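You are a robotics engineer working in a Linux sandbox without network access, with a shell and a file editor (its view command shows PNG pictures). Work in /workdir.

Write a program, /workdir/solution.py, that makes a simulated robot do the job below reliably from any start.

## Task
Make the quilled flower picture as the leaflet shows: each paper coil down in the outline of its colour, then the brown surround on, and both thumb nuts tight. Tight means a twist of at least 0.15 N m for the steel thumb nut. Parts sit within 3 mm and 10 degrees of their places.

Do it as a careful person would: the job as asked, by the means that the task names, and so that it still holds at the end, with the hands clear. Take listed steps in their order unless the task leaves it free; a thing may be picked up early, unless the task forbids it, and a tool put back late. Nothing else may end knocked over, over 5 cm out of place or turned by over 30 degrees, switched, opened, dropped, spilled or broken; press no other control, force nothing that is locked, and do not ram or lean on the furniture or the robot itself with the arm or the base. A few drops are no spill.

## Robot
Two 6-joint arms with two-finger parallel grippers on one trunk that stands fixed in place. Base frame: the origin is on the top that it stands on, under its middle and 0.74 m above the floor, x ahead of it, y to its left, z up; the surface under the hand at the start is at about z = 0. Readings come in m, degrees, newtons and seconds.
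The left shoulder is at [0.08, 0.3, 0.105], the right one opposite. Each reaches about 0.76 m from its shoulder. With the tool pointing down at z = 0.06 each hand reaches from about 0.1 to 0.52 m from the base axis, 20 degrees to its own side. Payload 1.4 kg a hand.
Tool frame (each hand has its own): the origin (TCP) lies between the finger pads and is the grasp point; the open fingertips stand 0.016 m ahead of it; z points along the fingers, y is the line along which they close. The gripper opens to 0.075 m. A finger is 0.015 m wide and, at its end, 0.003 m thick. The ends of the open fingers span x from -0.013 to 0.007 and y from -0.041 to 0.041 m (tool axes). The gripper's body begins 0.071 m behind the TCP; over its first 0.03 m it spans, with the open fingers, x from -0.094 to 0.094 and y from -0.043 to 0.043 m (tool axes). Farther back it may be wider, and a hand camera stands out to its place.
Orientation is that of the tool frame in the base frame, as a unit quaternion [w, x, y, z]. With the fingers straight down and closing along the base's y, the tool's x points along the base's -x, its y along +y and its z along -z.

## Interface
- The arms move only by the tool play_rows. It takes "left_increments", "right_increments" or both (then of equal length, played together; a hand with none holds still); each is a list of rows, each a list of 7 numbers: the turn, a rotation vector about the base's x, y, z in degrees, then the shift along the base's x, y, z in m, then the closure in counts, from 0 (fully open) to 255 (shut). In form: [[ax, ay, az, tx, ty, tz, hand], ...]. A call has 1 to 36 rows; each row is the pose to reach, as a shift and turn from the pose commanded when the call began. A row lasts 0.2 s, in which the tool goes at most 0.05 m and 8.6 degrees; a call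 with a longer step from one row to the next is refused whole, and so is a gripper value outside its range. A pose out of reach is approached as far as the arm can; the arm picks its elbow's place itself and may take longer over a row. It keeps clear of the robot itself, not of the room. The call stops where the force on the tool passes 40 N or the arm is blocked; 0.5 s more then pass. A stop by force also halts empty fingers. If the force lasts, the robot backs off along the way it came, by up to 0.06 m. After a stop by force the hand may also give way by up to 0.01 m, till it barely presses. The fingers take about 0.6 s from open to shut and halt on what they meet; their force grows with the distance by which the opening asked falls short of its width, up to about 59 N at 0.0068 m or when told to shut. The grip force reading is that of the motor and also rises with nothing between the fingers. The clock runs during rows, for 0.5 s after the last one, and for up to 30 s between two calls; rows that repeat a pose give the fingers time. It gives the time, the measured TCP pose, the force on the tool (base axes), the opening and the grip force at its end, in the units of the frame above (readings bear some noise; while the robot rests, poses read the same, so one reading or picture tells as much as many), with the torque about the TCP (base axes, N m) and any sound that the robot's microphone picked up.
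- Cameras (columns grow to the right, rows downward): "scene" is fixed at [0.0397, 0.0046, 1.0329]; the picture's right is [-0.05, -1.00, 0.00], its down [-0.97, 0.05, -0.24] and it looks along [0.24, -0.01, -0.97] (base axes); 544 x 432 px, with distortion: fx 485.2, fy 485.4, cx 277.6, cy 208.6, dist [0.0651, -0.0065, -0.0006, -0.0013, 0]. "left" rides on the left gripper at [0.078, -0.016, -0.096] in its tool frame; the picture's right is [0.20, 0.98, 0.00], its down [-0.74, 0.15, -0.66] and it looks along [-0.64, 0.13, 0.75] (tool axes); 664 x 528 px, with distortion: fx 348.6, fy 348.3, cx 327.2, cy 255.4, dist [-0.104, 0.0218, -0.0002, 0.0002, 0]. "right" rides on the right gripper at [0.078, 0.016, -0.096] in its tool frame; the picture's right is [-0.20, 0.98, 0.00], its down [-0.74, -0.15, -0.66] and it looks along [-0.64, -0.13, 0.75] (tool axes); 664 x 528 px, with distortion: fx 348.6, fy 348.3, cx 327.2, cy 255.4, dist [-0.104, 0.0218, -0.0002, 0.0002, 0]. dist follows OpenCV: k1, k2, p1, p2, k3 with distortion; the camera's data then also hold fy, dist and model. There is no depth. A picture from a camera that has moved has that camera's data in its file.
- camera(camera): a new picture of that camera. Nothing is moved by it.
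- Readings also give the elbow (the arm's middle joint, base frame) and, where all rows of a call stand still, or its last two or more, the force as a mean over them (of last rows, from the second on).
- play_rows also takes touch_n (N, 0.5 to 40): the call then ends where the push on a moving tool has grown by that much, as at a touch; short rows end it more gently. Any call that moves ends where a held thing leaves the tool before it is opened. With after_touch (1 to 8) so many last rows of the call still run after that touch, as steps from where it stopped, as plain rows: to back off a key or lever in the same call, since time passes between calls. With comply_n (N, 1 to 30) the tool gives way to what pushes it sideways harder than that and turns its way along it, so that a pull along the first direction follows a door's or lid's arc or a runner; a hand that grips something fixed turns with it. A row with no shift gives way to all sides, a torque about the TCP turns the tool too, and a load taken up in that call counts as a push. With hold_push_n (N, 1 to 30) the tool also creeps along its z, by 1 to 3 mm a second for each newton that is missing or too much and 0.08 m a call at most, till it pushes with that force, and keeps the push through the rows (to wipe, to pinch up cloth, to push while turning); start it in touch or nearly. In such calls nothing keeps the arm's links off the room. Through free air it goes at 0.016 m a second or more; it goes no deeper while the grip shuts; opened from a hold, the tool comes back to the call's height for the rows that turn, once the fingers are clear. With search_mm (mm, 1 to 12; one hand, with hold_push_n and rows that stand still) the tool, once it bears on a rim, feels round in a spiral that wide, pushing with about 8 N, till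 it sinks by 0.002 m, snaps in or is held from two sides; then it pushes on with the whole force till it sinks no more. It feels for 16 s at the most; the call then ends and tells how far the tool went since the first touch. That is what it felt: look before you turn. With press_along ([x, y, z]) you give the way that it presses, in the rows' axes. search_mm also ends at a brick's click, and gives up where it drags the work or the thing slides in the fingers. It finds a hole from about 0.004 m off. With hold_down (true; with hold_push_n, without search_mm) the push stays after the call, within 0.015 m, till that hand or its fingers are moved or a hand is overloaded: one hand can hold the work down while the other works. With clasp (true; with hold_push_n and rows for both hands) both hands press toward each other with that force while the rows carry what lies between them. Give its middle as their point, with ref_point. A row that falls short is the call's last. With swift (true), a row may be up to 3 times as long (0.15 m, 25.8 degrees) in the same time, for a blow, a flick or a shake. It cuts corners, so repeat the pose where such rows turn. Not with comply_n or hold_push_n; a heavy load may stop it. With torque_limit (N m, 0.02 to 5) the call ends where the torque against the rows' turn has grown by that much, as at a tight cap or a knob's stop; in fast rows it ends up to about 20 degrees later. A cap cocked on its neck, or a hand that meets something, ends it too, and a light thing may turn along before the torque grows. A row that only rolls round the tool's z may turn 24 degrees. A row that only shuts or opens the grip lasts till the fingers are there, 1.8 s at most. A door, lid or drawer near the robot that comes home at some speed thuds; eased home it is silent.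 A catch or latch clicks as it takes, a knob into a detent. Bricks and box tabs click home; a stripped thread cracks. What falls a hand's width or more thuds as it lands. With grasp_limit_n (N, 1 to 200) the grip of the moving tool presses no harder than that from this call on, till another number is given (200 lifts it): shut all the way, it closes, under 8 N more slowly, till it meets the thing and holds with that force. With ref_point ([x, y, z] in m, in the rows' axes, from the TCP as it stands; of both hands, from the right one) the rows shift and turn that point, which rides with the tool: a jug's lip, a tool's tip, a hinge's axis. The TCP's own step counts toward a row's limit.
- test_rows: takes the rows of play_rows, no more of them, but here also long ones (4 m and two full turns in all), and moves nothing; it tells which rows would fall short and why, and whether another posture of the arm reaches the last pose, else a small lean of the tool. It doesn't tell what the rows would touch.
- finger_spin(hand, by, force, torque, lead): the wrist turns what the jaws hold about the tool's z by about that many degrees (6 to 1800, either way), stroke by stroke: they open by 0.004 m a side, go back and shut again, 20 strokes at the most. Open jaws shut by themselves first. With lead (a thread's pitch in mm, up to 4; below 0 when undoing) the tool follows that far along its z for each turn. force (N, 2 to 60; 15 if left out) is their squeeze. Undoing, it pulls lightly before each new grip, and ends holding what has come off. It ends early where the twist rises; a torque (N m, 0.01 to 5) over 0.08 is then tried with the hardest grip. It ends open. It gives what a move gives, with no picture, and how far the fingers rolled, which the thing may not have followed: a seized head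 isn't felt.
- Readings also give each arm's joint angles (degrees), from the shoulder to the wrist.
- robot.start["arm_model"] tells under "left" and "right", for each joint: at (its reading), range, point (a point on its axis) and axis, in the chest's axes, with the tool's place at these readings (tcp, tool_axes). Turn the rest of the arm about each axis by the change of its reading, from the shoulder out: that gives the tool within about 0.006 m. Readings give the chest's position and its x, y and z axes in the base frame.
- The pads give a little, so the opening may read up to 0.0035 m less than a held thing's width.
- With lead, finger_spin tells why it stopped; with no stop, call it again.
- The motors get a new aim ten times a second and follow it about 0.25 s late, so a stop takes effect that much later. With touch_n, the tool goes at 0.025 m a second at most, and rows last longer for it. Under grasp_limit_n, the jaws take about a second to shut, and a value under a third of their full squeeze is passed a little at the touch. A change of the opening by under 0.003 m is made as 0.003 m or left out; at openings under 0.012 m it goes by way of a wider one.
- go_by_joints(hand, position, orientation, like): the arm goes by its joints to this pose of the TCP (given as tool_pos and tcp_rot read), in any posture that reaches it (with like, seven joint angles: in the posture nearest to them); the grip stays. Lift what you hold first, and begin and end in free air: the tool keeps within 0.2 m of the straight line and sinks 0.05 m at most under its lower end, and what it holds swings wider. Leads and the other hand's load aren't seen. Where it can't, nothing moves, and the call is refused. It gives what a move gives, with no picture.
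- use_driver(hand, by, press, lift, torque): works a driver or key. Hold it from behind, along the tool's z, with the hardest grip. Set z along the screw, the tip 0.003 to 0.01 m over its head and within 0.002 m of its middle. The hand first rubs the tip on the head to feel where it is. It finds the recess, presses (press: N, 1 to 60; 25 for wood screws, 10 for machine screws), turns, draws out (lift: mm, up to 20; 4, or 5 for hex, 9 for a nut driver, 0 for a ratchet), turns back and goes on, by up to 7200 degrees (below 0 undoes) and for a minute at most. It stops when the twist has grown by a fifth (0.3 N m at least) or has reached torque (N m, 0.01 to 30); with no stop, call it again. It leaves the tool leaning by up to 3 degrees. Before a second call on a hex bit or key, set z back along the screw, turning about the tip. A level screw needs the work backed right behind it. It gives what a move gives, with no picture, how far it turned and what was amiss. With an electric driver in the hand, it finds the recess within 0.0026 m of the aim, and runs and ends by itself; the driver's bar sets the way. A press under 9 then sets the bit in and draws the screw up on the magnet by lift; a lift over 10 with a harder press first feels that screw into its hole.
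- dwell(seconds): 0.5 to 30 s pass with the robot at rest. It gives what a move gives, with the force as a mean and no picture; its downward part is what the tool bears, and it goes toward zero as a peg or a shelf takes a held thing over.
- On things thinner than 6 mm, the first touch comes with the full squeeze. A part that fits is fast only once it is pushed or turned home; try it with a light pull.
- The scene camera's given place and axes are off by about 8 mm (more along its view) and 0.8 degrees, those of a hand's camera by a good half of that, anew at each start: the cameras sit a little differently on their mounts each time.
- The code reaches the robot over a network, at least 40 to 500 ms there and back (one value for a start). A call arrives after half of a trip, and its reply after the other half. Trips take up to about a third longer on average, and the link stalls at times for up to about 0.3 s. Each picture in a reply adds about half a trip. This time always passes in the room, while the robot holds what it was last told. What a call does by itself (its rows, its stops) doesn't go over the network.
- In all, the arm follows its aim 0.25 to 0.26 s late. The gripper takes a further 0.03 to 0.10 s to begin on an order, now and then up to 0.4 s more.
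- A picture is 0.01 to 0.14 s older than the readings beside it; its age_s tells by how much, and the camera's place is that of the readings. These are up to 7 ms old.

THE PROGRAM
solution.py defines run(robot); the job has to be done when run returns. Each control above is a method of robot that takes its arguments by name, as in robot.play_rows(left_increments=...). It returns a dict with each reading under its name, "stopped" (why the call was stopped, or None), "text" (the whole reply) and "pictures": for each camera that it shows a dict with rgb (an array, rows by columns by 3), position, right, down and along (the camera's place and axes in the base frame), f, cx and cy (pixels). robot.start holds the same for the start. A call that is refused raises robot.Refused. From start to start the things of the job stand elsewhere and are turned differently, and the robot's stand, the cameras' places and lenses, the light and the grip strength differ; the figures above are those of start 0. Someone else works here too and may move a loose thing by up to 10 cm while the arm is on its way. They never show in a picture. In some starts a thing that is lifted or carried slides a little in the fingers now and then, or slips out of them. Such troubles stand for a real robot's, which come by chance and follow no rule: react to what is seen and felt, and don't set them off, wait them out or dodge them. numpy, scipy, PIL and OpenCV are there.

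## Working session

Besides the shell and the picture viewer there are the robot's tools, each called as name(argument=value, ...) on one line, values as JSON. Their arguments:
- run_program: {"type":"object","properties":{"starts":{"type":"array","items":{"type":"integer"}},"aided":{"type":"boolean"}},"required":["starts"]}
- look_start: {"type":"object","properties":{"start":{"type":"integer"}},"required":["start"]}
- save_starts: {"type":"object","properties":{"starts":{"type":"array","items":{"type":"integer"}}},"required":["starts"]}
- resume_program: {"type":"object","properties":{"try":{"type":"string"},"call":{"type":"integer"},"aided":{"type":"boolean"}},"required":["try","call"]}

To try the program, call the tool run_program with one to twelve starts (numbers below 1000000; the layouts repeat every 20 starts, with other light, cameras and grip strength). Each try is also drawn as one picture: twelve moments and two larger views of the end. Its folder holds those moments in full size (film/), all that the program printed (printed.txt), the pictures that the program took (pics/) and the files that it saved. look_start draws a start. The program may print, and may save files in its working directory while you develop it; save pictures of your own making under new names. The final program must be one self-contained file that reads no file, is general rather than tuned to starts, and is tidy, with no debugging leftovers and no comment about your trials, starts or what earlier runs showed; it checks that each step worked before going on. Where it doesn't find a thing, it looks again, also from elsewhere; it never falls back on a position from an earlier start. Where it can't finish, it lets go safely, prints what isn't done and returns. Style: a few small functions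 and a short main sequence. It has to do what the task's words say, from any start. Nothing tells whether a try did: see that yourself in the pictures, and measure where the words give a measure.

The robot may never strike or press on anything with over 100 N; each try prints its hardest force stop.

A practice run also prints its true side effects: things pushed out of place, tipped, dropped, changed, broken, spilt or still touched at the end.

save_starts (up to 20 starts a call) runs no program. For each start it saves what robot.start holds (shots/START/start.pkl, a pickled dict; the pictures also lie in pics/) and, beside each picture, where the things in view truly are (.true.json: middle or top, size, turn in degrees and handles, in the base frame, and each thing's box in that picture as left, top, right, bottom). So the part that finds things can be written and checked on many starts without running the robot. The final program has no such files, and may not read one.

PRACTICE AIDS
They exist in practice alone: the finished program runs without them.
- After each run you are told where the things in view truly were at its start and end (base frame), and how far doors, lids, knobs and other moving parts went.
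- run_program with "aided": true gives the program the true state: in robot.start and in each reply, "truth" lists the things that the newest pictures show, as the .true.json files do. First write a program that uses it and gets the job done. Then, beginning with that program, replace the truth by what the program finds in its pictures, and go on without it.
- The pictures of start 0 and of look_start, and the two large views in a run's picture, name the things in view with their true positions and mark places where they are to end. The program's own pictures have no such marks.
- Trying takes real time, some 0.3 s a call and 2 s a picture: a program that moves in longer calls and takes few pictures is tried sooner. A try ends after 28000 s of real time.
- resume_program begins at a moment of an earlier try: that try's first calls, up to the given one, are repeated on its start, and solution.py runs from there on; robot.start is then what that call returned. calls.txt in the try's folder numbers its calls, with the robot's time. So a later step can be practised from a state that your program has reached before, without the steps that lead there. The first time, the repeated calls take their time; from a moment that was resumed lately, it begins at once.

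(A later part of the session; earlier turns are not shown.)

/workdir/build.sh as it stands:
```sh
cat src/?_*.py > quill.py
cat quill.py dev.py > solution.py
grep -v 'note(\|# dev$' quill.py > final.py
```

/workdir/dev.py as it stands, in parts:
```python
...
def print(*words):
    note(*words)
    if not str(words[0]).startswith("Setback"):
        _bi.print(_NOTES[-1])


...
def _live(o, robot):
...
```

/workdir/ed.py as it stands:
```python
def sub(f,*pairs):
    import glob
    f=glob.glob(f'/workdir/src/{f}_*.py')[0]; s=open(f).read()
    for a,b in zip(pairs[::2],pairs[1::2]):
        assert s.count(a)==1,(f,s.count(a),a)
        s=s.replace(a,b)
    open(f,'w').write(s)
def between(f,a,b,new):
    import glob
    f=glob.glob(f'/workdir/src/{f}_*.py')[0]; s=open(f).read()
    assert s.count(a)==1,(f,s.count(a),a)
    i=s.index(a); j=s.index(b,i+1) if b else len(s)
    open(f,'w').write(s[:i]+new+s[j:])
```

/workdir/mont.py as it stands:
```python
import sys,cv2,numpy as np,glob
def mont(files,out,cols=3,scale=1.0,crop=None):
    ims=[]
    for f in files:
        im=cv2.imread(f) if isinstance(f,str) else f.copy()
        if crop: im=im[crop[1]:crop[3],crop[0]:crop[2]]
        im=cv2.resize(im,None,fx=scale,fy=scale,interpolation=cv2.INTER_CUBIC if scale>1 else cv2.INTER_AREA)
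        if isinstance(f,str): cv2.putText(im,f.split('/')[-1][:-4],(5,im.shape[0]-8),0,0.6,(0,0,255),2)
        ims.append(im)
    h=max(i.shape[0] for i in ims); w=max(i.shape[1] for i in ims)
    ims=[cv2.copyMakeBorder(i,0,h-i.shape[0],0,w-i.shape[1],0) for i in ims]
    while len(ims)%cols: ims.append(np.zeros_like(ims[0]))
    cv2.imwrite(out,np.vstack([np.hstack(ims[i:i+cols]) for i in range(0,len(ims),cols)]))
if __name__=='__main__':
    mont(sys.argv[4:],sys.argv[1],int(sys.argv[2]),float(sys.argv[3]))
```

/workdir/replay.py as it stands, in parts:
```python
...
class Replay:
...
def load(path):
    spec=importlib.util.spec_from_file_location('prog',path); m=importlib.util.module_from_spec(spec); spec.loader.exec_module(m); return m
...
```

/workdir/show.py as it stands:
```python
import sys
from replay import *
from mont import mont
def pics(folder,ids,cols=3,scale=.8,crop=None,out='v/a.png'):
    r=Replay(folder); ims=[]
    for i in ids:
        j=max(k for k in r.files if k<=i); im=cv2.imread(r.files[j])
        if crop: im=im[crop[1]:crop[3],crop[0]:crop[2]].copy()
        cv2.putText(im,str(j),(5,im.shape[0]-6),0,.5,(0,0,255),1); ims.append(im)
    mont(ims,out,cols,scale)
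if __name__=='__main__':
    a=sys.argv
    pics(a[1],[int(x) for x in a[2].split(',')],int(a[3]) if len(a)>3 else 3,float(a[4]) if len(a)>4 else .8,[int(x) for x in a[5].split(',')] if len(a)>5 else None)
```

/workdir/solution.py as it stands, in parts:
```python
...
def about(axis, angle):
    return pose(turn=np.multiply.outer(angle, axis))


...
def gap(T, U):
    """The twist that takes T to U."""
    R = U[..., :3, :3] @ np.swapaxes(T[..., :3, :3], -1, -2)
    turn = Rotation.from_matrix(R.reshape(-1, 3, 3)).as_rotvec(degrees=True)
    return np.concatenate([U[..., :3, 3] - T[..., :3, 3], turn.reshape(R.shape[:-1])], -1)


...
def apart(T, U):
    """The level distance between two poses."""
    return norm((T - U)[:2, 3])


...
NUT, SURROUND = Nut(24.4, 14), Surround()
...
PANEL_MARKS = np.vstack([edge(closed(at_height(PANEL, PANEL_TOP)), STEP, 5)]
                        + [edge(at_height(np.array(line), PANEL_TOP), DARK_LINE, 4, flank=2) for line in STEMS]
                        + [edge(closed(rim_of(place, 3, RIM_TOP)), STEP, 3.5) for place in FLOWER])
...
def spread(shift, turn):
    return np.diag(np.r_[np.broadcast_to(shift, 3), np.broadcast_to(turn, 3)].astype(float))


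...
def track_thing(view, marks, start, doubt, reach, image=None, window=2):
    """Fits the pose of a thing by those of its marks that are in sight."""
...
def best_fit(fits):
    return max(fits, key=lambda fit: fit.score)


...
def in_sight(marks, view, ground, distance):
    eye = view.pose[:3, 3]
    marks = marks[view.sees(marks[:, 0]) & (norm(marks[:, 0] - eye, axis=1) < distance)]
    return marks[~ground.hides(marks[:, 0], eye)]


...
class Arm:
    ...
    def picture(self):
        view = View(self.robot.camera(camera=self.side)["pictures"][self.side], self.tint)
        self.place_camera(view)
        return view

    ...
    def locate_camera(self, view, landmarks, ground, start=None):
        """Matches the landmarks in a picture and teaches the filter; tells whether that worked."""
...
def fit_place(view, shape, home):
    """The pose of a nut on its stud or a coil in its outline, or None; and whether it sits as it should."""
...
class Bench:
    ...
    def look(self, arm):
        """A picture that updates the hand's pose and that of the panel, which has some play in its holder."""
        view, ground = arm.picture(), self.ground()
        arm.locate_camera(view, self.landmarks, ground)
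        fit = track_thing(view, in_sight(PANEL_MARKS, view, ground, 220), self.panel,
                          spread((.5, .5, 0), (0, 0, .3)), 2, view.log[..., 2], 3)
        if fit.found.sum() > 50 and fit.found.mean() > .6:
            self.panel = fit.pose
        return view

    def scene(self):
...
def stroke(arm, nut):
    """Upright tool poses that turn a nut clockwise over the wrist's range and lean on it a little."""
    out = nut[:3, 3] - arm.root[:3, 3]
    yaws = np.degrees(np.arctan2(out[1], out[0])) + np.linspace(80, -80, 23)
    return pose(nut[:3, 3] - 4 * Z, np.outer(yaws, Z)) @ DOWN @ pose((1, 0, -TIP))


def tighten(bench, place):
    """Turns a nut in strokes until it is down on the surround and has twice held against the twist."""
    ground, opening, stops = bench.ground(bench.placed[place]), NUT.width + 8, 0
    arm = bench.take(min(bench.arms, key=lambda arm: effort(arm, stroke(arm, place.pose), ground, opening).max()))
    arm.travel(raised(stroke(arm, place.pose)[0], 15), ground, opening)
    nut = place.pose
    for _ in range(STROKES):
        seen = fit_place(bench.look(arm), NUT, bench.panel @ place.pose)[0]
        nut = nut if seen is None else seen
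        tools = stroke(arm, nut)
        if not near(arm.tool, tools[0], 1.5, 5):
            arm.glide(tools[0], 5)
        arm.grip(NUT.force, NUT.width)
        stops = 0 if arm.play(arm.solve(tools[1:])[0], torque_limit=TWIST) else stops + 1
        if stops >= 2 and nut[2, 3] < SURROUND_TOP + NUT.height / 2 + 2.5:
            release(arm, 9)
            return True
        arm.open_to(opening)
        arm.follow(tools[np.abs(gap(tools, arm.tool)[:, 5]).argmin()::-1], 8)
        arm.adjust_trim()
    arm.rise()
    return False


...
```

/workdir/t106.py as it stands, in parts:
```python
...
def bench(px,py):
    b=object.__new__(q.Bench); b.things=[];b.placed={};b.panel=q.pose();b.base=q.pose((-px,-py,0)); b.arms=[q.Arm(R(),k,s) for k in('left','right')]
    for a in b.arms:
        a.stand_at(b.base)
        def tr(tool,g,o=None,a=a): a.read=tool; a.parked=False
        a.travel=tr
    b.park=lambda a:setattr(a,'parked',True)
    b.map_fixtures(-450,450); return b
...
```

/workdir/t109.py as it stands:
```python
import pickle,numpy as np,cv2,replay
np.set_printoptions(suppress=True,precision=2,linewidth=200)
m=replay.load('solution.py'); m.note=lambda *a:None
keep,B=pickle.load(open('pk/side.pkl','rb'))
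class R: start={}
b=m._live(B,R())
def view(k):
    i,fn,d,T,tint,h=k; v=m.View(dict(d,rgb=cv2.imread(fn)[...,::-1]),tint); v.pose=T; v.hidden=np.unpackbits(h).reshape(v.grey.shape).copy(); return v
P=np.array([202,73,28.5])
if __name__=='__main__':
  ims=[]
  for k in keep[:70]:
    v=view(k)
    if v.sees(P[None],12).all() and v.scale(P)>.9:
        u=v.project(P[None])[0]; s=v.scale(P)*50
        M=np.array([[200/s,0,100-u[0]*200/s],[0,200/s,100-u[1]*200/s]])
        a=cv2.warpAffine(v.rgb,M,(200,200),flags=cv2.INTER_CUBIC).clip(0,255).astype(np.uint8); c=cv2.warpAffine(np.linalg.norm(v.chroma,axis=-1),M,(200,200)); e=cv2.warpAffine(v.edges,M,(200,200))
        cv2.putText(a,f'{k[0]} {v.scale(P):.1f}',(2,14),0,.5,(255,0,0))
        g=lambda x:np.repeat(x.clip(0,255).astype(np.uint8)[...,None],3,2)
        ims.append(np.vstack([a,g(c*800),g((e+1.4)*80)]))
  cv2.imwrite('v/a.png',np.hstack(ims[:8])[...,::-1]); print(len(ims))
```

```bash
cd /workdir && cat src/c_arm.py
```

```text
# ---------------------------------------------------------------- what stands in the way

class Ground:
    """A height map of the bench."""
    CELL, CORNER = 2, np.array([-600, -950])

    def __init__(self):
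        self.map = np.zeros((600, 950), np.float32)

    def add(self, points, top, margin=0):
        cells = np.round((np.asarray(points)[:, :2] - self.CORNER) / self.CELL).astype(np.int32)
        hull = cv2.convexHull(np.ascontiguousarray(cells[:, ::-1]))
        mask = cv2.fillConvexPoly(np.zeros(self.map.shape, np.uint8), hull, 1)
        if margin:
            cv2.polylines(mask, [hull], True, 1, round(2 * margin / self.CELL))
        np.maximum(self.map, top, out=self.map, where=mask > 0)

    def height(self, points):
        cells = np.round((points[..., :2] - self.CORNER) / self.CELL).astype(int)
        return self.map[cells[..., 0].clip(0, self.map.shape[0] - 1), cells[..., 1].clip(0, self.map.shape[1] - 1)]

    def clearance(self, T, points):
        points = carried(T, points)
        return (points[..., 2] - self.height(points)).min(-1)

    def hides(self, points, eye):
        rays = eye - points
        over = points + np.multiply.outer([1.5, 4, 7, 11, 16, 22, 30], rays / np.maximum(rays[:, 2:], 1))
        return (self.height(over) > over[..., 2]).any(0)

    def hit(self, view, pixel, above):
        """Where a pixel's ray first comes within a height of the ground."""
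        ray = view.rays(pixel)[0]
        heights = np.arange(min(300, view.pose[2, 3] - 20), -1, -1.)
        points = view.pose[:3, 3] + np.outer((heights - view.pose[2, 3]) / min(ray[2], -.05), ray)
        return points[np.argmax(heights <= self.height(points) + above)]


def in_sight(marks, view, ground, distance):
    eye = view.pose[:3, 3]
    marks = marks[view.sees(marks[:, 0]) & (norm(marks[:, 0] - eye, axis=1) < distance)]
    return marks[~ground.hides(marks[:, 0], eye)]


# ---------------------------------------------------------------- the arms

UPPER_ARM, FOREARM, ELBOW_BEND = 264, 252.3, 13.76
CHAIN = (((0, 0, 0), 2, 0), ((20, 0, 0), 1, 0), ((0, 0, UPPER_ARM), 1, -ELBOW_BEND), ((0, 0, FOREARM), 1, ELBOW_BEND),
         ((0, 0, 73.7), 0, -90), ((0, 0, 0), 2, 0))
FLANGE = pose((44, 0, 166.7))
LOWEST, HIGHEST = np.array([(-110, -52, 25, -88, 2, -118), (110, 118, 156, 88, 178, 118)])
DOWN = about(Y, 180)
FULL_OPENING, SHUT, CRUISE = 75, 255, 76


class Setback(Exception):
    """A step did not go as planned; the job goes on from what is seen then."""


class Lost(Exception):
    """The board is no longer where it was measured."""


def attempt(step, *arguments):
    """What a step gives, or False after a setback or a fit that has no solution."""
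    try:
        return step(*arguments)
    except (Setback, ValueError) as setback:
        print("Setback:", setback)
        return False


def links(root, joints):
    chain = [np.broadcast_to(root, joints.shape[:-1] + (4, 4))]
    for i, (offset, axis, zero) in enumerate(CHAIN):
        chain.append(chain[-1] @ pose(offset, np.multiply.outer(joints[..., i] + zero, AXES[axis])))
    return chain + [chain[-1] @ FLANGE]


def joints_for(tool):
    """The joint angles for tool poses in the arm's own frame, and their least room to a limit."""
    wrist = tool @ inv(FLANGE)
    swing = np.arctan2(wrist[..., 1, 3], wrist[..., 0, 3])
    M = about(Z, -np.degrees(swing)) @ wrist
    pitch = np.arctan2(M[..., 0, 2], M[..., 2, 2]) % (2 * np.pi)
    out, up = M[..., 0, 3] - 20 - 73.7 * np.sin(pitch), M[..., 2, 3] - 73.7 * np.cos(pitch)
    bend = np.arccos(np.clip((out ** 2 + up ** 2 - UPPER_ARM ** 2 - FOREARM ** 2) / (2 * UPPER_ARM * FOREARM), -1, 1))
    lean = np.arctan2(out, up) - np.arctan2(FOREARM * np.sin(bend), UPPER_ARM + FOREARM * np.cos(bend))
    joints = np.degrees(np.stack([swing, lean, bend, pitch - lean - bend, np.arccos(np.clip(M[..., 1, 2], -1, 1)),
                                  np.arctan2(M[..., 1, 0], M[..., 1, 1])], -1)) + (0, 0, ELBOW_BEND, -ELBOW_BEND, 0, 0)
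    return joints, np.minimum(joints - LOWEST, HIGHEST - joints).min(-1)


class Arm:
    """An arm with its camera, and a filter for the gap between its readings and its true pose.

    The filter holds a twist of each link, each joint's sag and backlash, and a passing error of the tool."""
    LINK_DOUBT = [(20, 20, 8, .7, .7, 1.5)] + [np.r_[2, 2, 2, .3 + 2.7 * AXES[axis]] for _, axis, _ in CHAIN]
    PASSING = np.array([.6, .6, .6, .15, .15, .15])

    def __init__(self, robot, side, readings):
        self.robot, self.side, self.base = robot, side, pose()
        self.outward = 1 if side == "left" else -1
        self.root, self.neighbour = (pose((60, y * self.outward, 105)) for y in (300, -300))
        self.state = np.zeros(60)
        self.covariance = np.diag(np.r_[np.ravel(self.LINK_DOUBT), [.57] * 6, [.17] * 6, self.PASSING] ** 2)
        self.joints, self.backlash = None, np.zeros(6)
        self.closure, self.tint, self.parked, self.load = 0, np.zeros(2), False, None
        self.trim, self.dead_ends = np.zeros(6), []
        self.take_readings(robot.start)
        self.mount = inv(self.read) @ View(robot.start["pictures"][side]).pose
        self.mount_covariance = spread(4.5, .35) ** 2
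        self.take_readings(readings)

    def stand_at(self, base):
        """Goes over from the base frame to the world frame."""
        self.base, self.root, self.neighbour, self.aim, self.read = base @ np.array(
            [self.base, self.root, self.neighbour, self.aim, self.read])

    def take_readings(self, reply):
        w, x, y, z = reply[self.side + "_tcp_rot"]
        turn = Rotation.from_quat([x, y, z, w]).as_rotvec(degrees=True)
        self.aim = self.read = self.base @ pose(1000 * np.array(reply[self.side + "_tool_pos"]), turn)
        self.opening = 1000 * reply[self.side + "_grip_width"]
        joints = np.delete(reply[self.side + "_joint angles"], 2)
        if self.side == "left":
            joints = joints * (-1, 1, 1, 1, -1, -1) + (0, 0, 0, 0, 180, 0)
        if self.joints is not None:
            self.backlash = np.clip(self.backlash + (joints - self.joints) / .2, -1, 1)
            self.forget(.15 + norm(joints - self.joints) / 25)
        self.joints, self.reply = joints, reply

    def forget(self, amount):
        keep = np.r_[np.ones(54), np.full(6, np.exp(-amount))]
        self.state *= keep
        self.covariance *= np.outer(keep, keep)
        self.covariance[54:, 54:] += np.diag((1 - keep[-1] ** 2) * self.PASSING ** 2)

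    def effects(self, joints):
        """How each entry of the filter's state twists the tool."""
        *chain, tool = links(self.root, joints)
        twists = np.zeros(joints.shape[:-1] + (7, 6, 6))
        for i, link in enumerate(chain):
            twists[..., i, :3, :3] = twists[..., i, 3:, 3:] = link[..., :3, :3]
            twists[..., i, :3, 3:] = np.radians(np.cross(link[..., :3, :3], (tool - link)[..., :3, 3:], axis=-2))
        jacobian = np.stack([twists[..., i + 1, :, 3 + axis] for i, (_, axis, _) in enumerate(CHAIN)], -1)
        masses = ((1.2, (chain[2] + chain[3]) / 2, 2), (1, (chain[3] + chain[4]) / 2, 3), (.5, chain[5], 4),
                  (.9, (chain[6] + tool) / 2, 6))
        torque = np.stack([sum(-.0098 * kg * np.cross(jacobian[..., 3:, j], (middle - chain[j + 1])[..., :3, 3])[..., 2]
                               for kg, middle, link in masses if link > j) for j in range(6)], -1)
        return np.concatenate([*np.moveaxis(twists, -3, 0), jacobian * torque[..., None, :], jacobian * self.backlash,
                               np.broadcast_to(np.eye(6), jacobian.shape)], -1)

    @property
    def tool(self):
        return nudge(self.read, self.effects(self.joints) @ self.state)

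    def solve(self, tool):
        """The readings and joint angles that truly give these tool poses, and the room to the limits."""
        read = tool
        for _ in range(3):
            joints = joints_for(inv(self.root) @ read)[0]
            read = nudge(tool, -self.effects(joints) @ self.state)
        return (read,) + joints_for(inv(self.root) @ read)

    # ---- looking

    def picture(self):
        view = View(self.robot.camera(camera=self.side)["pictures"][self.side], self.tint)
        self.place_camera(view)
        return view

    def place_camera(self, view):
        view.pose, view.hidden[:] = self.mount, 0
        for points in finger(1, self.opening), finger(-1, self.opening):
            for part in points[points[:, 2] >= TIP - 30], points[points[:, 2] <= TIP - 30]:
                view.cover(view.hidden, part, 2.5)
        view.cover(view.hidden, lattice((-3, -90), (-55, 55), (-61, -95)), 2)
        view.pose = self.tool @ self.mount

    def measure_mount(self, view):
        """Finds where the camera truly sits on the hand, from the fingers' outline."""
        best = best_fit(track(view.log[..., 0], lambda T, points: view.project(points, T), finger_marks(self.opening),
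                              self.mount @ pose(depth * Z), np.linalg.cholesky(self.mount_covariance), 40)
                        for depth in np.arange(-2, 3) * np.sqrt(self.mount_covariance[2, 2]))
        if best.found.mean() < .6:
            return False
        self.mount, self.mount_covariance = best.pose, best.covariance + spread(.3, .02) ** 2
        self.place_camera(view)
        return True

    def locate_camera(self, view, landmarks, ground, start=None):
        """Matches the landmarks in a picture and teaches the filter; tells whether that worked."""
        tool, effects = self.tool, self.effects(self.joints)
        expected = effects @ self.covariance @ effects.T
        fit = Fit(tool if start is None else start, expected, np.zeros(1, bool), 0)
        for reach in np.clip(8 + 5 * np.sqrt(np.trace(expected[:3, :3])), 12, 40), 12, 12:
            view.pose = fit.pose @ self.mount
            marks = in_sight(landmarks, view, ground, 450)
            if len(marks) < 40 or fit.found.mean() > .7:
                break
            fit = track(view.log[..., 2], lambda T, points: view.project(points, T @ self.mount), marks, fit.pose,
                        np.linalg.cholesky(expected), reach, 5)
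        worked = fit.found.sum() > 30 and fit.found.mean() > .45
        if worked:
            gain = self.covariance @ effects.T @ inv(expected)
            self.state += gain @ gap(tool, fit.pose)
            self.covariance -= gain @ (expected - fit.covariance) @ gain.T
        view.pose = self.tool @ self.mount
        return worked

    # ---- moving

    def play(self, reads, **options):
        """Plays rows toward these readings; False where a torque limit ended them."""
        twists, axes = gap(self.aim, np.array(reads)), self.base[:3, :3]
        rows = np.column_stack([twists[:, 3:] @ axes, twists[:, :3] @ axes / 1000, np.full(len(reads), self.closure)])
        try:
            reply = self.robot.play_rows(**{self.side + "_increments": rows.tolist()}, **options)
        except self.robot.Refused as refusal:
            raise Setback(f"a move was refused: {refusal}") from None
        self.take_readings(reply)
        stopped = reply["stopped"] or "out of reach" * ("out of reach" in reply["text"])
        if stopped:
            self.trim = np.zeros(6)
            if "torque" in stopped:
                return False
            raise Setback(f"the {self.side} arm stopped: {stopped}")
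        self.aim = reads[-1]
        return True

    def follow(self, path, pace):
        """Goes through tool poses in straight legs of at most pace mm a row; an end not reached is noted."""
        rows, self.parked = [self.aim], False
        for read, step in zip(self.solve(np.array(path))[0], np.broadcast_to(pace, len(path))):
            twist = gap(rows[-1], read)
            count = int(max(norm(twist[:3]) / step, norm(twist[3:]) / 7.5)) + 1
            rows.extend(nudge(rows[-1], np.outer(np.arange(1, count + 1) / count, twist)))
        self.dead_ends.append(path[-1])
        for part in np.array_split(np.array(rows[1:] + rows[-1:]), (len(rows) + 22) // 23):
            self.play(part)
        self.dead_ends.pop()

    def adjust_trim(self):
        """Shifts all later commands by a part of what the free tool has stayed off the last one."""
        short = gap(self.aim, self.read)
        change = .35 * short / max(1, norm(short[:3]) / 3)
        if norm((self.trim + change)[:3]) < 5:
            self.aim, self.trim = nudge(self.aim, change), self.trim + change

    def glide(self, tool, pace=8):
        """A straight move through free air."""
        self.follow([tool], pace)
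        self.adjust_trim()

    def press(self, tool):
        """A slow straight move that may end in touch."""
        self.follow([tool], 4)

    def lifted(self, tools):
        """The poses raised to cruising height, leaning outward as far as the reach demands."""
        tools = raised(tools, np.maximum(0, CRUISE - (tools @ pose(TIP * Z))[:, 2, 3]))
        axes = unit(np.cross((tools - self.root)[:, :3, 3], Z))
        options = nudge(tools, np.multiply.outer(np.arange(0, 31, 3), np.hstack([0 * axes, axes])))
        return options[np.minimum(self.solve(options)[2], 2).argmax(0), np.arange(len(tools))]

    def rise(self):
        self.glide(self.lifted(self.tool[None])[0])

    def route(self, stations):
        """Tool poses along straight lines between joint angles."""
        joints = np.vstack([np.linspace(a, b, int(np.abs(b - a).sum() / 14) + 2)[1:]
                            for a, b in zip(stations, stations[1:])])
        return self.lifted(nudge(links(self.root, joints)[-1], self.effects(joints) @ self.state))

    def travel(self, tool, ground, opening=None):
        """Rises, crosses at cruising height, drawn in if something is in the way, and comes down."""
        if opening is not None:
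            self.set_opening(opening)
        ends = self.lifted(np.array([self.tool, tool]))
        first, last = self.solve(ends)[1]
        tucked = [np.array([end[0], 0, 95, 78, 90, end[5]]) for end in (first, last)]
        routes = [self.route([first, *via, last]) for via in ([], tucked[:1], tucked[1:], tucked)]
        points = hand(max(self.opening, opening or 0))
        route = max(routes, key=lambda tools: min(ground.clearance(tools, points).min(), 0))
        self.follow([ends[0], *route, tool], [12] + [35] * len(route) + [12])
        self.adjust_trim()

    def set_opening(self, opening):
        """Sets the opening for the next move."""
        self.closure = SHUT * (1 - min(opening / FULL_OPENING, 1))

    def open_to(self, opening):
        self.set_opening(opening)
        self.play([self.aim] * 2)

    def grip(self, force, width):
        self.closure = SHUT
        self.play([self.aim] * 3, grasp_limit_n=force)
        if not width - 7 < self.opening < width + 4:
            raise Setback("the part isn't properly between the fingers")
```

```bash
cd /workdir && ls -d */ | tr '\n' ' '; ls pk | grep look; ls runs 2>/dev/null | tail; ls -d */036* 2>/dev/null
```

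```text
__pycache__/ pics/ pk/ runs/ shots/ src/ src_v1/ src_v10_before/ src_v2/ src_v3/ src_v4/ src_v5/ src_v6/ src_v7/ src_v8/ src_v9/ start0/ sur/ v/ look_036_start1039.pkl
035_start1049
035_start307
036_start1001
036_start1002
036_start1013
036_start1039
036_start1049
036_start307
036_start309
036_start317
runs/036_start1001
runs/036_start1002
runs/036_start1013
runs/036_start1039
runs/036_start1049
runs/036_start307
runs/036_start309
runs/036_start317
```

```bash
cd /workdir && cat > t111.py <<'E'
import pickle,numpy as np,sys,replay,cv2,time
np.set_printoptions(suppress=True,precision=1,linewidth=200)
f='runs/036_start1039'
m=replay.load(f+'/solution.py'); m.note=lambda *a:None
keep=pickle.load(open('pk/look_036_start1039.pkl','rb')); r=replay.Replay(f)
rows=[]
for i in sorted(keep):
    if i>int(sys.argv[2]) or i<int(sys.argv[1]): continue
    r.i=i-1; b=m._live(pickle.loads(keep[i]),r); side=r.entries[i][1]['camera']; arm=b.arms[side=='right']
    view,ground=arm.picture(),b.ground(); w=arm.locate_camera(view,b.landmarks,ground)
    marks=m.in_sight(m.PANEL_MARKS,view,ground,220)
    tr=lambda s:m.track_thing(view,marks,s,m.spread((.5,.5,0),(0,0,.3)),2,view.log[...,2],3)
    t0=time.time(); a=tr(b.panel); c=m.best_fit(tr(s) for s in m.about(m.Z,np.arange(-4,4.1)))
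    rows.append(f"{i} {side[0]}{int(w)} {m.gap(np.eye(4),b.panel)[[0,1,5]]} {a.found.sum()} {a.found.mean():.2f} {a.score:.2f} > {m.gap(np.eye(4),c.pose)[[0,1,5]]} {c.found.sum()} {c.found.mean():.2f} {c.score:.2f} {time.time()-t0:.2f}s")
print('\n'.join(rows))
E
python t111.py 641 800; grep -n "turned\|Setback\|inspect" runs/036_start1039/notes.txt 2>/dev/null | sed -n 1,3p; ls runs/036_start1039 | head
```

```text
643 l1 [ 0.6  0.5 -0.1] 66 0.84 0.78 > [ 0.6  0.5 -0.2] 65 0.84 0.78 0.05s
649 l1 [ 0.6  0.5 -0.2] 65 0.84 0.78 > [ 0.5  0.6 -0.2] 65 0.84 0.78 0.05s
654 l1 [ 0.5  0.6 -0.2] 68 0.87 0.79 > [ 0.5  0.4 -0.1] 67 0.87 0.79 0.05s
664 r1 [ 0.5  0.4 -0.1] 0 0.00 0.00 > [ 0.  0. -4.] 0 0.00 0.00 0.00s
667 r1 [ 0.5  0.4 -0.1] 0 0.00 0.00 > [ 0.  0. -4.] 0 0.00 0.00 0.00s
672 r1 [ 0.5  0.4 -0.1] 0 0.00 0.00 > [ 0.  0. -4.] 0 0.00 0.00 0.00s
673 r1 [ 0.5  0.4 -0.1] 0 0.00 0.00 > [ 0.  0. -4.] 0 0.00 0.00 0.00s
675 r1 [ 0.5  0.4 -0.1] 79 0.88 0.73 > [-0.8  0.1 -1.3] 77 0.87 0.73 0.05s
677 r1 [-0.7  0.1 -1.4] 90 0.91 0.77 > [-0.6 -0.  -1.6] 90 0.91 0.77 0.05s
679 r1 [-0.7  0.1 -1.5] 102 0.88 0.78 > [-0.5 -0.  -1.4] 103 0.89 0.78 0.05s
683 r1 [-0.6  0.  -1.4] 65 0.82 0.71 > [-0.5  0.  -1.4] 65 0.82 0.72 0.04s
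685 r1 [-0.5  0.  -1.4] 19 0.70 0.50 > [-0.6 -0.2 -1.2] 19 0.70 0.51 0.04s
692 r1 [-0.5  0.  -1.4] 20 0.67 0.49 > [-0.4 -0.2 -1.5] 22 0.71 0.50 0.04s
699 r1 [-0.5  0.  -1.4] 23 0.74 0.56 > [-0.9 -0.1 -1. ] 24 0.77 0.58 0.04s
706 r1 [-0.5  0.  -1.4] 22 0.71 0.54 > [-0.4 -0.1 -1.7] 22 0.71 0.54 0.04s
712 r1 [-0.5  0.  -1.4] 23 0.74 0.61 > [-0.2 -0.1 -1.6] 22 0.71 0.61 0.04s
718 r1 [-0.5  0.  -1.4] 23 0.74 0.58 > [-0.4  0.1 -1.6] 24 0.75 0.59 0.04s
724 r1 [-0.5  0.  -1.4] 22 0.71 0.57 > [-0.6  0.2 -1.5] 23 0.72 0.58 0.04s
730 r1 [-0.5  0.  -1.4] 20 0.67 0.53 > [-0.4  0.2 -1.4] 21 0.68 0.55 0.04s
737 r1 [-0.5  0.  -1.4] 22 0.71 0.59 > [-0.5 -0.1 -1.5] 22 0.71 0.59 0.04s
744 r1 [-0.5  0.  -1.4] 20 0.62 0.52 > [-0.5  0.1 -1.4] 20 0.62 0.52 0.04s
750 r1 [-0.5  0.  -1.4] 21 0.68 0.61 > [-0.5 -0.3 -1.5] 22 0.69 0.62 0.04s
757 r1 [-0.5  0.  -1.4] 20 0.62 0.57 > [-0.6 -0.2 -1.5] 20 0.62 0.57 0.04s
763 r1 [-0.5  0.  -1.4] 23 0.74 0.59 > [-0.6 -0.3 -1.6] 23 0.74 0.58 0.04s
770 r1 [-0.5  0.  -1.4] 25 0.64 0.52 > [-0.6 -0.3 -1.7] 26 0.65 0.52 0.04s
778 r1 [-0.5  0.  -1.4] 26 0.33 0.21 > [-0.3 -0.   2.7] 65 0.83 0.71 0.05s
780 r1 [-0.5  0.  -1.4] 0 0.00 0.00 > [ 0.  0. -4.] 0 0.00 0.00 0.00s
783 r1 [-0.5  0.  -1.4] 16 0.24 0.09 > [-0.1  0.3  2.6] 64 0.91 0.81 0.05s
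785 r1 [-0.5  0.  -1.4] 20 0.49 0.25 > [-0.6  0.1  2.9] 31 0.78 0.67 0.04s
787 r1 [-0.5  0.  -1.4] 0 0.00 0.00 > [ 0.  0. -4.] 0 0.00 0.00 0.00s
792 l1 [-0.5  0.  -1.4] 50 0.37 0.29 > [0.3 1.1 3.5] 69 0.53 0.60 0.06s
797 r1 [-0.5  0.  -1.4] 34 0.44 0.27 > [-0.3 -0.1  2.6] 66 0.85 0.72 0.04s
799 r1 [-0.5  0.  -1.4] 0 0.00 0.00 > [ 0.  0. -4.] 0 0.00 0.00 0.00s
14:[98] inspect yellow True [0.2 0.1 0.1] 0.37
15:[100] inspect yellow True [0.2 0.1 0.1] 0.46
25:[121] inspect orange True [-0.   0.3  0.2] 0.65
calls.txt
ckpt_100.txt
ckpt_1114.txt
ckpt_1123.txt
ckpt_1132.txt
ckpt_1147.txt
ckpt_1163.txt
ckpt_1178.txt
ckpt_123.txt
ckpt_1267.txt
```

```bash
cd /workdir && awk -F'[][]' '$2>=660 && $2<=800' runs/036_start1039/notes.txt | cut -c1-150; python show.py runs/036_start1039 757,763,770,778,783,785 3 .6
```

```text
[667]   close 0.92 [-0.7  0.3  0.6  0.   0.  -0.3]
[667] steel right final [ 194.5 -222.3   23. ] 0 tilt 0
[672]   gripped [ 0.4 -0.7 -0.4] [ 0.  -0.5  0.2]
[673]   pinned 0.96 [ -0.    0.5 -12.4]
[675]   in hand 1.0 [ -0.3 -10.6] pitched 1.0 [-0.3 -0.4] 3.03 23.4
[677]   in hand 0.99 [ 0.  -8.1] pitched 0.98 [-0.1 -0.1] 2.4 23.4
[677]    off 61.5 [0.4 0.3 0.5] [0.4 0.3 0.5] [1.3, -0.1, 0.2]
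[679]   in hand 0.99 [  0.1 -10.1] pitched 0.97 [-0.1 -0.1] 2.29 23.4
[679]    off 53.0 [ 0.1 -0.2  0.1] [ 0.1 -0.2  0.1] [0.6, -0.2, -1.5]
[683] inspect steel True [-0.3 -0.3  0.6] 0.0
[688]   turned 52.18 0 [ 0.3 -0.3 -1.2  0.3] [5.5, 3.5, 1.1] 0.06
[695]   turned 51.36 0 [-0.5 -0.5 -0.4  1.3] [5.8, 0.5, -0.3] 0.08
[702]   turned 50.71 0 [ 0.6 -0.5 -0.3  1.2] [3.2, -0.2, 1.5] 0.02
[708]   turned 50.12 0 [ 0.4 -0.8  0.4  1.5] [2.4, -0.7, 1.7] 0.07
[714]   turned 49.57 0 [-0.  -0.3  0.   0.9] [1.4, -0.7, 1.0] 0.08
[720]   turned 49.5 0 [-0.1 -0.5 -0.5  1.2] [-0.7, -3.3, 0.2] 0.07
[726]   turned 49.7 0 [-0.2  0.7 -0.2  0.9] [3.3, -0.5, 1.7] 0.06
[733]   turned 48.62 0 [ 0.2 -1.2 -0.2  0.8] [-1.0, -2.6, 0.3] 0.07
[740]   turned 47.62 0 [ 1.2 -1.4  0.2  1.1] [7.3, 2.9, 3.3] 0.09
[746]   turned 48.4 0 [-0.  -0.1 -1.   1. ] [4.0, 2.1, 0.6] 0.05
[753]   turned 47.22 0 [ 0.3 -1.1 -0.7  1.7] [2.5, -0.7, 0.9] 0.11
[759]   turned 47.07 0 [-0.4 -0.3 -0.3  1.2] [3.8, -0.4, 2.3] 0.02
[766]   turned 46.13 0 [-0.2 -0.6  0.   1.2] [2.9, -1.0, 2.0] 0.18
[773]   turned 45.57 0 [ 2.7 -4.3  0.7  1. ] [7.1, 0.4, 5.8] 0.21
[776] Setback: the right arm stopped: stopped in row 5 (right hand): the held thing left the tool; the commanded pose is now the measured one
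[778] inspect steel False None None
[780] inspect steel False None None
[783] inspect steel False None None
[792] Setback: the steel part is not where it was
[797] inspect steel False None None
[799] inspect steel False None None
```

View /workdir/v/a.png

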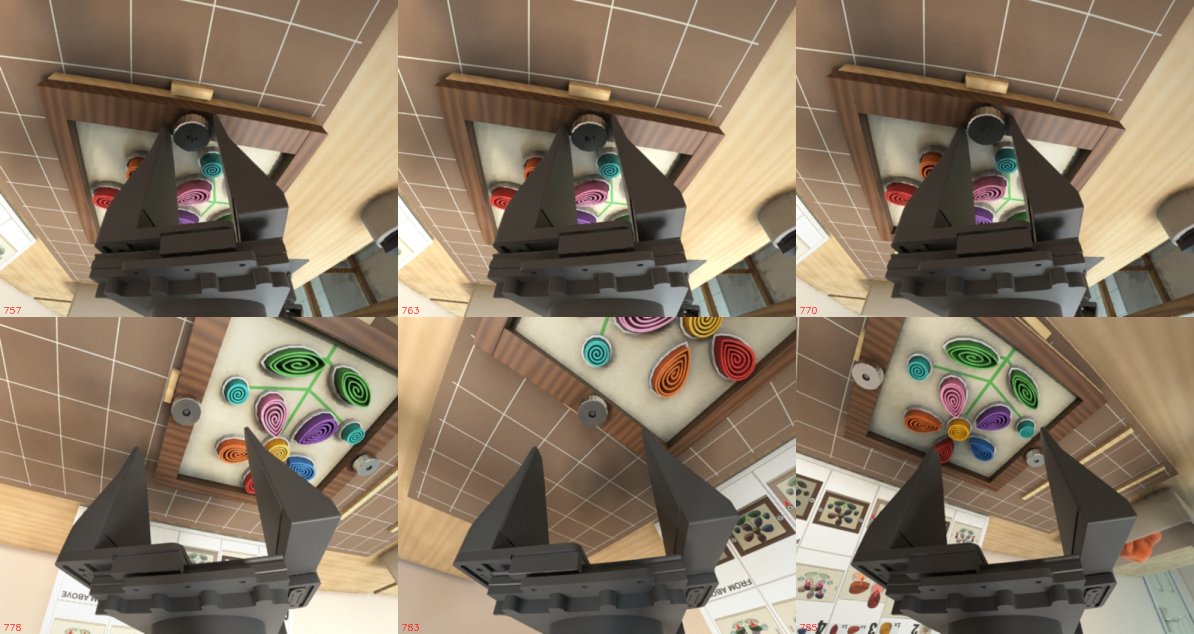

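```bash
cd /workdir && cat > e1.py <<'E'
from ed import *
sub('e','''        fit = track_thing(view, in_sight(PANEL_MARKS, view, ground, 220), self.panel,
                          spread((.5, .5, 0), (0, 0, .3)), 2, view.log[..., 2], 3)
        if fit.found.sum() > 50 and fit.found.mean() > .6:
            self.panel = fit.pose
        return view
''','''        marks, doubt = in_sight(PANEL_MARKS, view, ground, 220), spread((.5, .5, 0), (0, 0, .3))
        for starts in [self.panel], about(Z, np.arange(-4, 5)):
            fit = best_fit(track_thing(view, marks, start, doubt, 2, view.log[..., 2], 3) for start in starts)
            if fit.found.sum() > 50 and fit.found.mean() > .6:
                self.panel = fit.pose
                break
        return view
''')
sub('g','''        seen = fit_place(bench.look(arm), NUT, bench.panel @ place.pose)[0]
        nut = nut if seen is None else seen
        tools = stroke(arm, nut)
''','''        nut = nut_on_stud(bench.look(arm), bench.panel @ place.pose, nut)
        tools = stroke(arm, nut)
''','''def tighten(bench, place):
''','''def nut_on_stud(view, home, last):
    """The pose of a nut on its stud, also where the panel has turned in its holder; else its last one."""
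    sights = (fit_place(view, NUT, turn @ home)[0] for turn in about(Z, [0, 1.5, -1.5, 3, -3, 4.5, -4.5]))
    return next((T for T in sights if T is not None), last)


def tighten(bench, place):
''')
E
python e1.py && sh build.sh && cat > t112.py <<'E'
import pickle,numpy as np,sys,replay,cv2,time
np.set_printoptions(suppress=True,precision=1,linewidth=200)
f='runs/036_start1039'
m=replay.load('solution.py'); m.note=lambda *a:None
keep=pickle.load(open('pk/look_036_start1039.pkl','rb')); r=replay.Replay(f)
for i in (685,730,770,778,783,797):
    r.i=i-1; b=m._live(pickle.loads(keep[i]),r); side=r.entries[i][1]['camera']; arm=b.arms[side=='right']
    p0=b.panel; view=b.look(arm); place=min(m.NUTS,key=lambda p:m.apart(p.pose,arm.tool))
    true=m.fit_place(view,m.NUT,b.panel@place.pose)[0]
    out=[]
    for t in (-4.5,-3.7,-3,-2.2,-1.5,-.8,.8,1.5,2.2,3,3.7,4.5):
        T=m.nut_on_stud(view,m.about(m.Z,t)@b.panel@place.pose,None)
        out.append(None if T is None else round(float(np.linalg.norm((T-true)[:3,3])),1))
    print(i,m.gap(np.eye(4),b.panel)[[0,1,5]],true[:3,3],out)
E
python t112.py; cp final_v1.py solution.py
```

```text
685 [-0.5  0.  -1.4] [  -3.2 -102.2   52.2] [0.5, 1.4, 0.5, 1.4, 0.5, 0.2, 0.3, 0.4, 0.3, 0.4, 0.3, 0.4]
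730 [-0.5  0.  -1.4] [  -3.5 -101.3   48.6] [0.4, 0.7, 0.4, 0.7, 0.4, 0.0, 0.1, 1.2, 0.0, 1.2, 0.0, 1.2]
770 [-0.5  0.  -1.4] [  -3.9 -101.7   45.6] [0.4, 0.8, 0.4, 0.8, 0.4, 0.2, 0.4, 0.0, 0.4, 0.0, 0.4, 0.0]
778 [-0.3 -0.   2.7] [   4.  -103.3   47.8] [6.9, 9.0, 6.9, 5.4, 4.3, 2.1, 1.9, 3.2, 4.7, 3.2, 4.7, 3.2]
783 [-0.1  0.3  2.6] [   4.3 -102.9   47.5] [5.6, 3.5, 5.6, 3.5, 2.3, 1.1, 0.8, 1.7, 2.6, 1.7, 2.6, 1.7]
797 [-0.3 -0.1  2.6] [   4.4 -103.1   47. ] [8.2, 10.0, 8.2, 6.2, 4.7, 1.7, 1.3, 2.4, 4.0, 2.4, 4.0, 2.4]
```

```bash
cd /workdir && sh build.sh && python t109.py && python - <<'E'
import pickle
keep,B=pickle.load(open('pk/side.pkl','rb')); print(len(keep),[k[0] for k in keep][:80])
E
cp solution.py devsol.py; cp final_v1.py solution.py; sed -i "s/replay.load('solution.py')/replay.load('devsol.py')/" t109.py; grep -n "class Nut" -A32 src/a_geometry.py; grep -n "^NUT\b\|^NUT " src/a_geometry.py
```

```text
21
87 [742, 744, 747, 750, 752, 754, 757, 759, 761, 763, 765, 767, 769, 771, 773, 777, 779, 781, 783, 785, 787, 789, 791, 794, 796, 798, 800, 802, 804, 806, 808, 810, 812, 815, 817, 819, 821, 823, 825, 827, 829, 831, 835, 837, 839, 841, 843, 845, 847, 849, 852, 854, 856, 858, 860, 862, 864, 866, 868, 870, 873, 875, 877, 879, 881, 883, 885, 887, 889, 893, 895, 897, 899, 901, 903, 905, 907, 910, 912, 914]
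174:class Nut(Shape):
175-    force, floor, depth, clear = HARDEST, 4, 6, .62
176-
177-    def __init__(self, diameter, height):
178-        super().__init__(diameter, diameter, height)
179-        self.feet = at_height(3 * COMPASS, -height / 2)
180-
181-    def face(self, side):
182-        """Marks round the hole and round the face, for a picture of edge strength."""
183-        z = side * self.height / 2
184-        return np.vstack([edge(at_height(closed(radius * COMPASS), z), BRIGHT_LINE, spacing, flank=1)
185-                          for radius, spacing in ((3.2, .6), (12, 1.2))])
186-
187-
188-BOARD_TOP, BATTEN_TOP, PANEL_TOP, RIM_TOP, SURROUND_TOP, STUD_TOP = 16, 24, 28, 35, 40, 52
189-BOARD, PANEL = rectangle(-120, 210, -400, 400), rectangle(-105, 105, -115, 115)
190-WINDOW = rectangle(-89, 89, -91, 91)
191-STUDS = np.array([(0, 103.), (0, -103.)])
192-
193-
194-class Surround:
195-    """The brown frame; it is held by a side bar, across the first of its two holes."""
196-    feet = at_height(STUDS, -6)
197-    handle, force, width, round, slack, clear = at_height(STUDS, 0)[0], HARDEST, 24, False, 3.8, .5
198-    parts = [np.vstack([at_height(rectangle(*bar), z) for z in (-6, 6)]) for bar in
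199-             ((-105, -89, -115, 115), (89, 105, -115, 115), (-105, 105, -115, -91), (-105, 105, 91, 115))]
200-    corners = at_height(np.vstack([lattice((-97, 97), np.arange(-108, 109, 6)),
201-                                   lattice(np.r_[-94:-9:6, 10:95:6], (-103, 103))]), -6)
202-
203-
204-CENTRE = Shape(24, 24, 17, turns=4)
205-PETAL = Shape(40, 24, 17, (.835, .477), turns=4, phase=np.pi, inset=.85)
206-LEAF = Shape(46, 18, 17, (.58, .58), turns=3, inset=.4)
208:NUT, SURROUND = Nut(24.4, 14), Surround()
```

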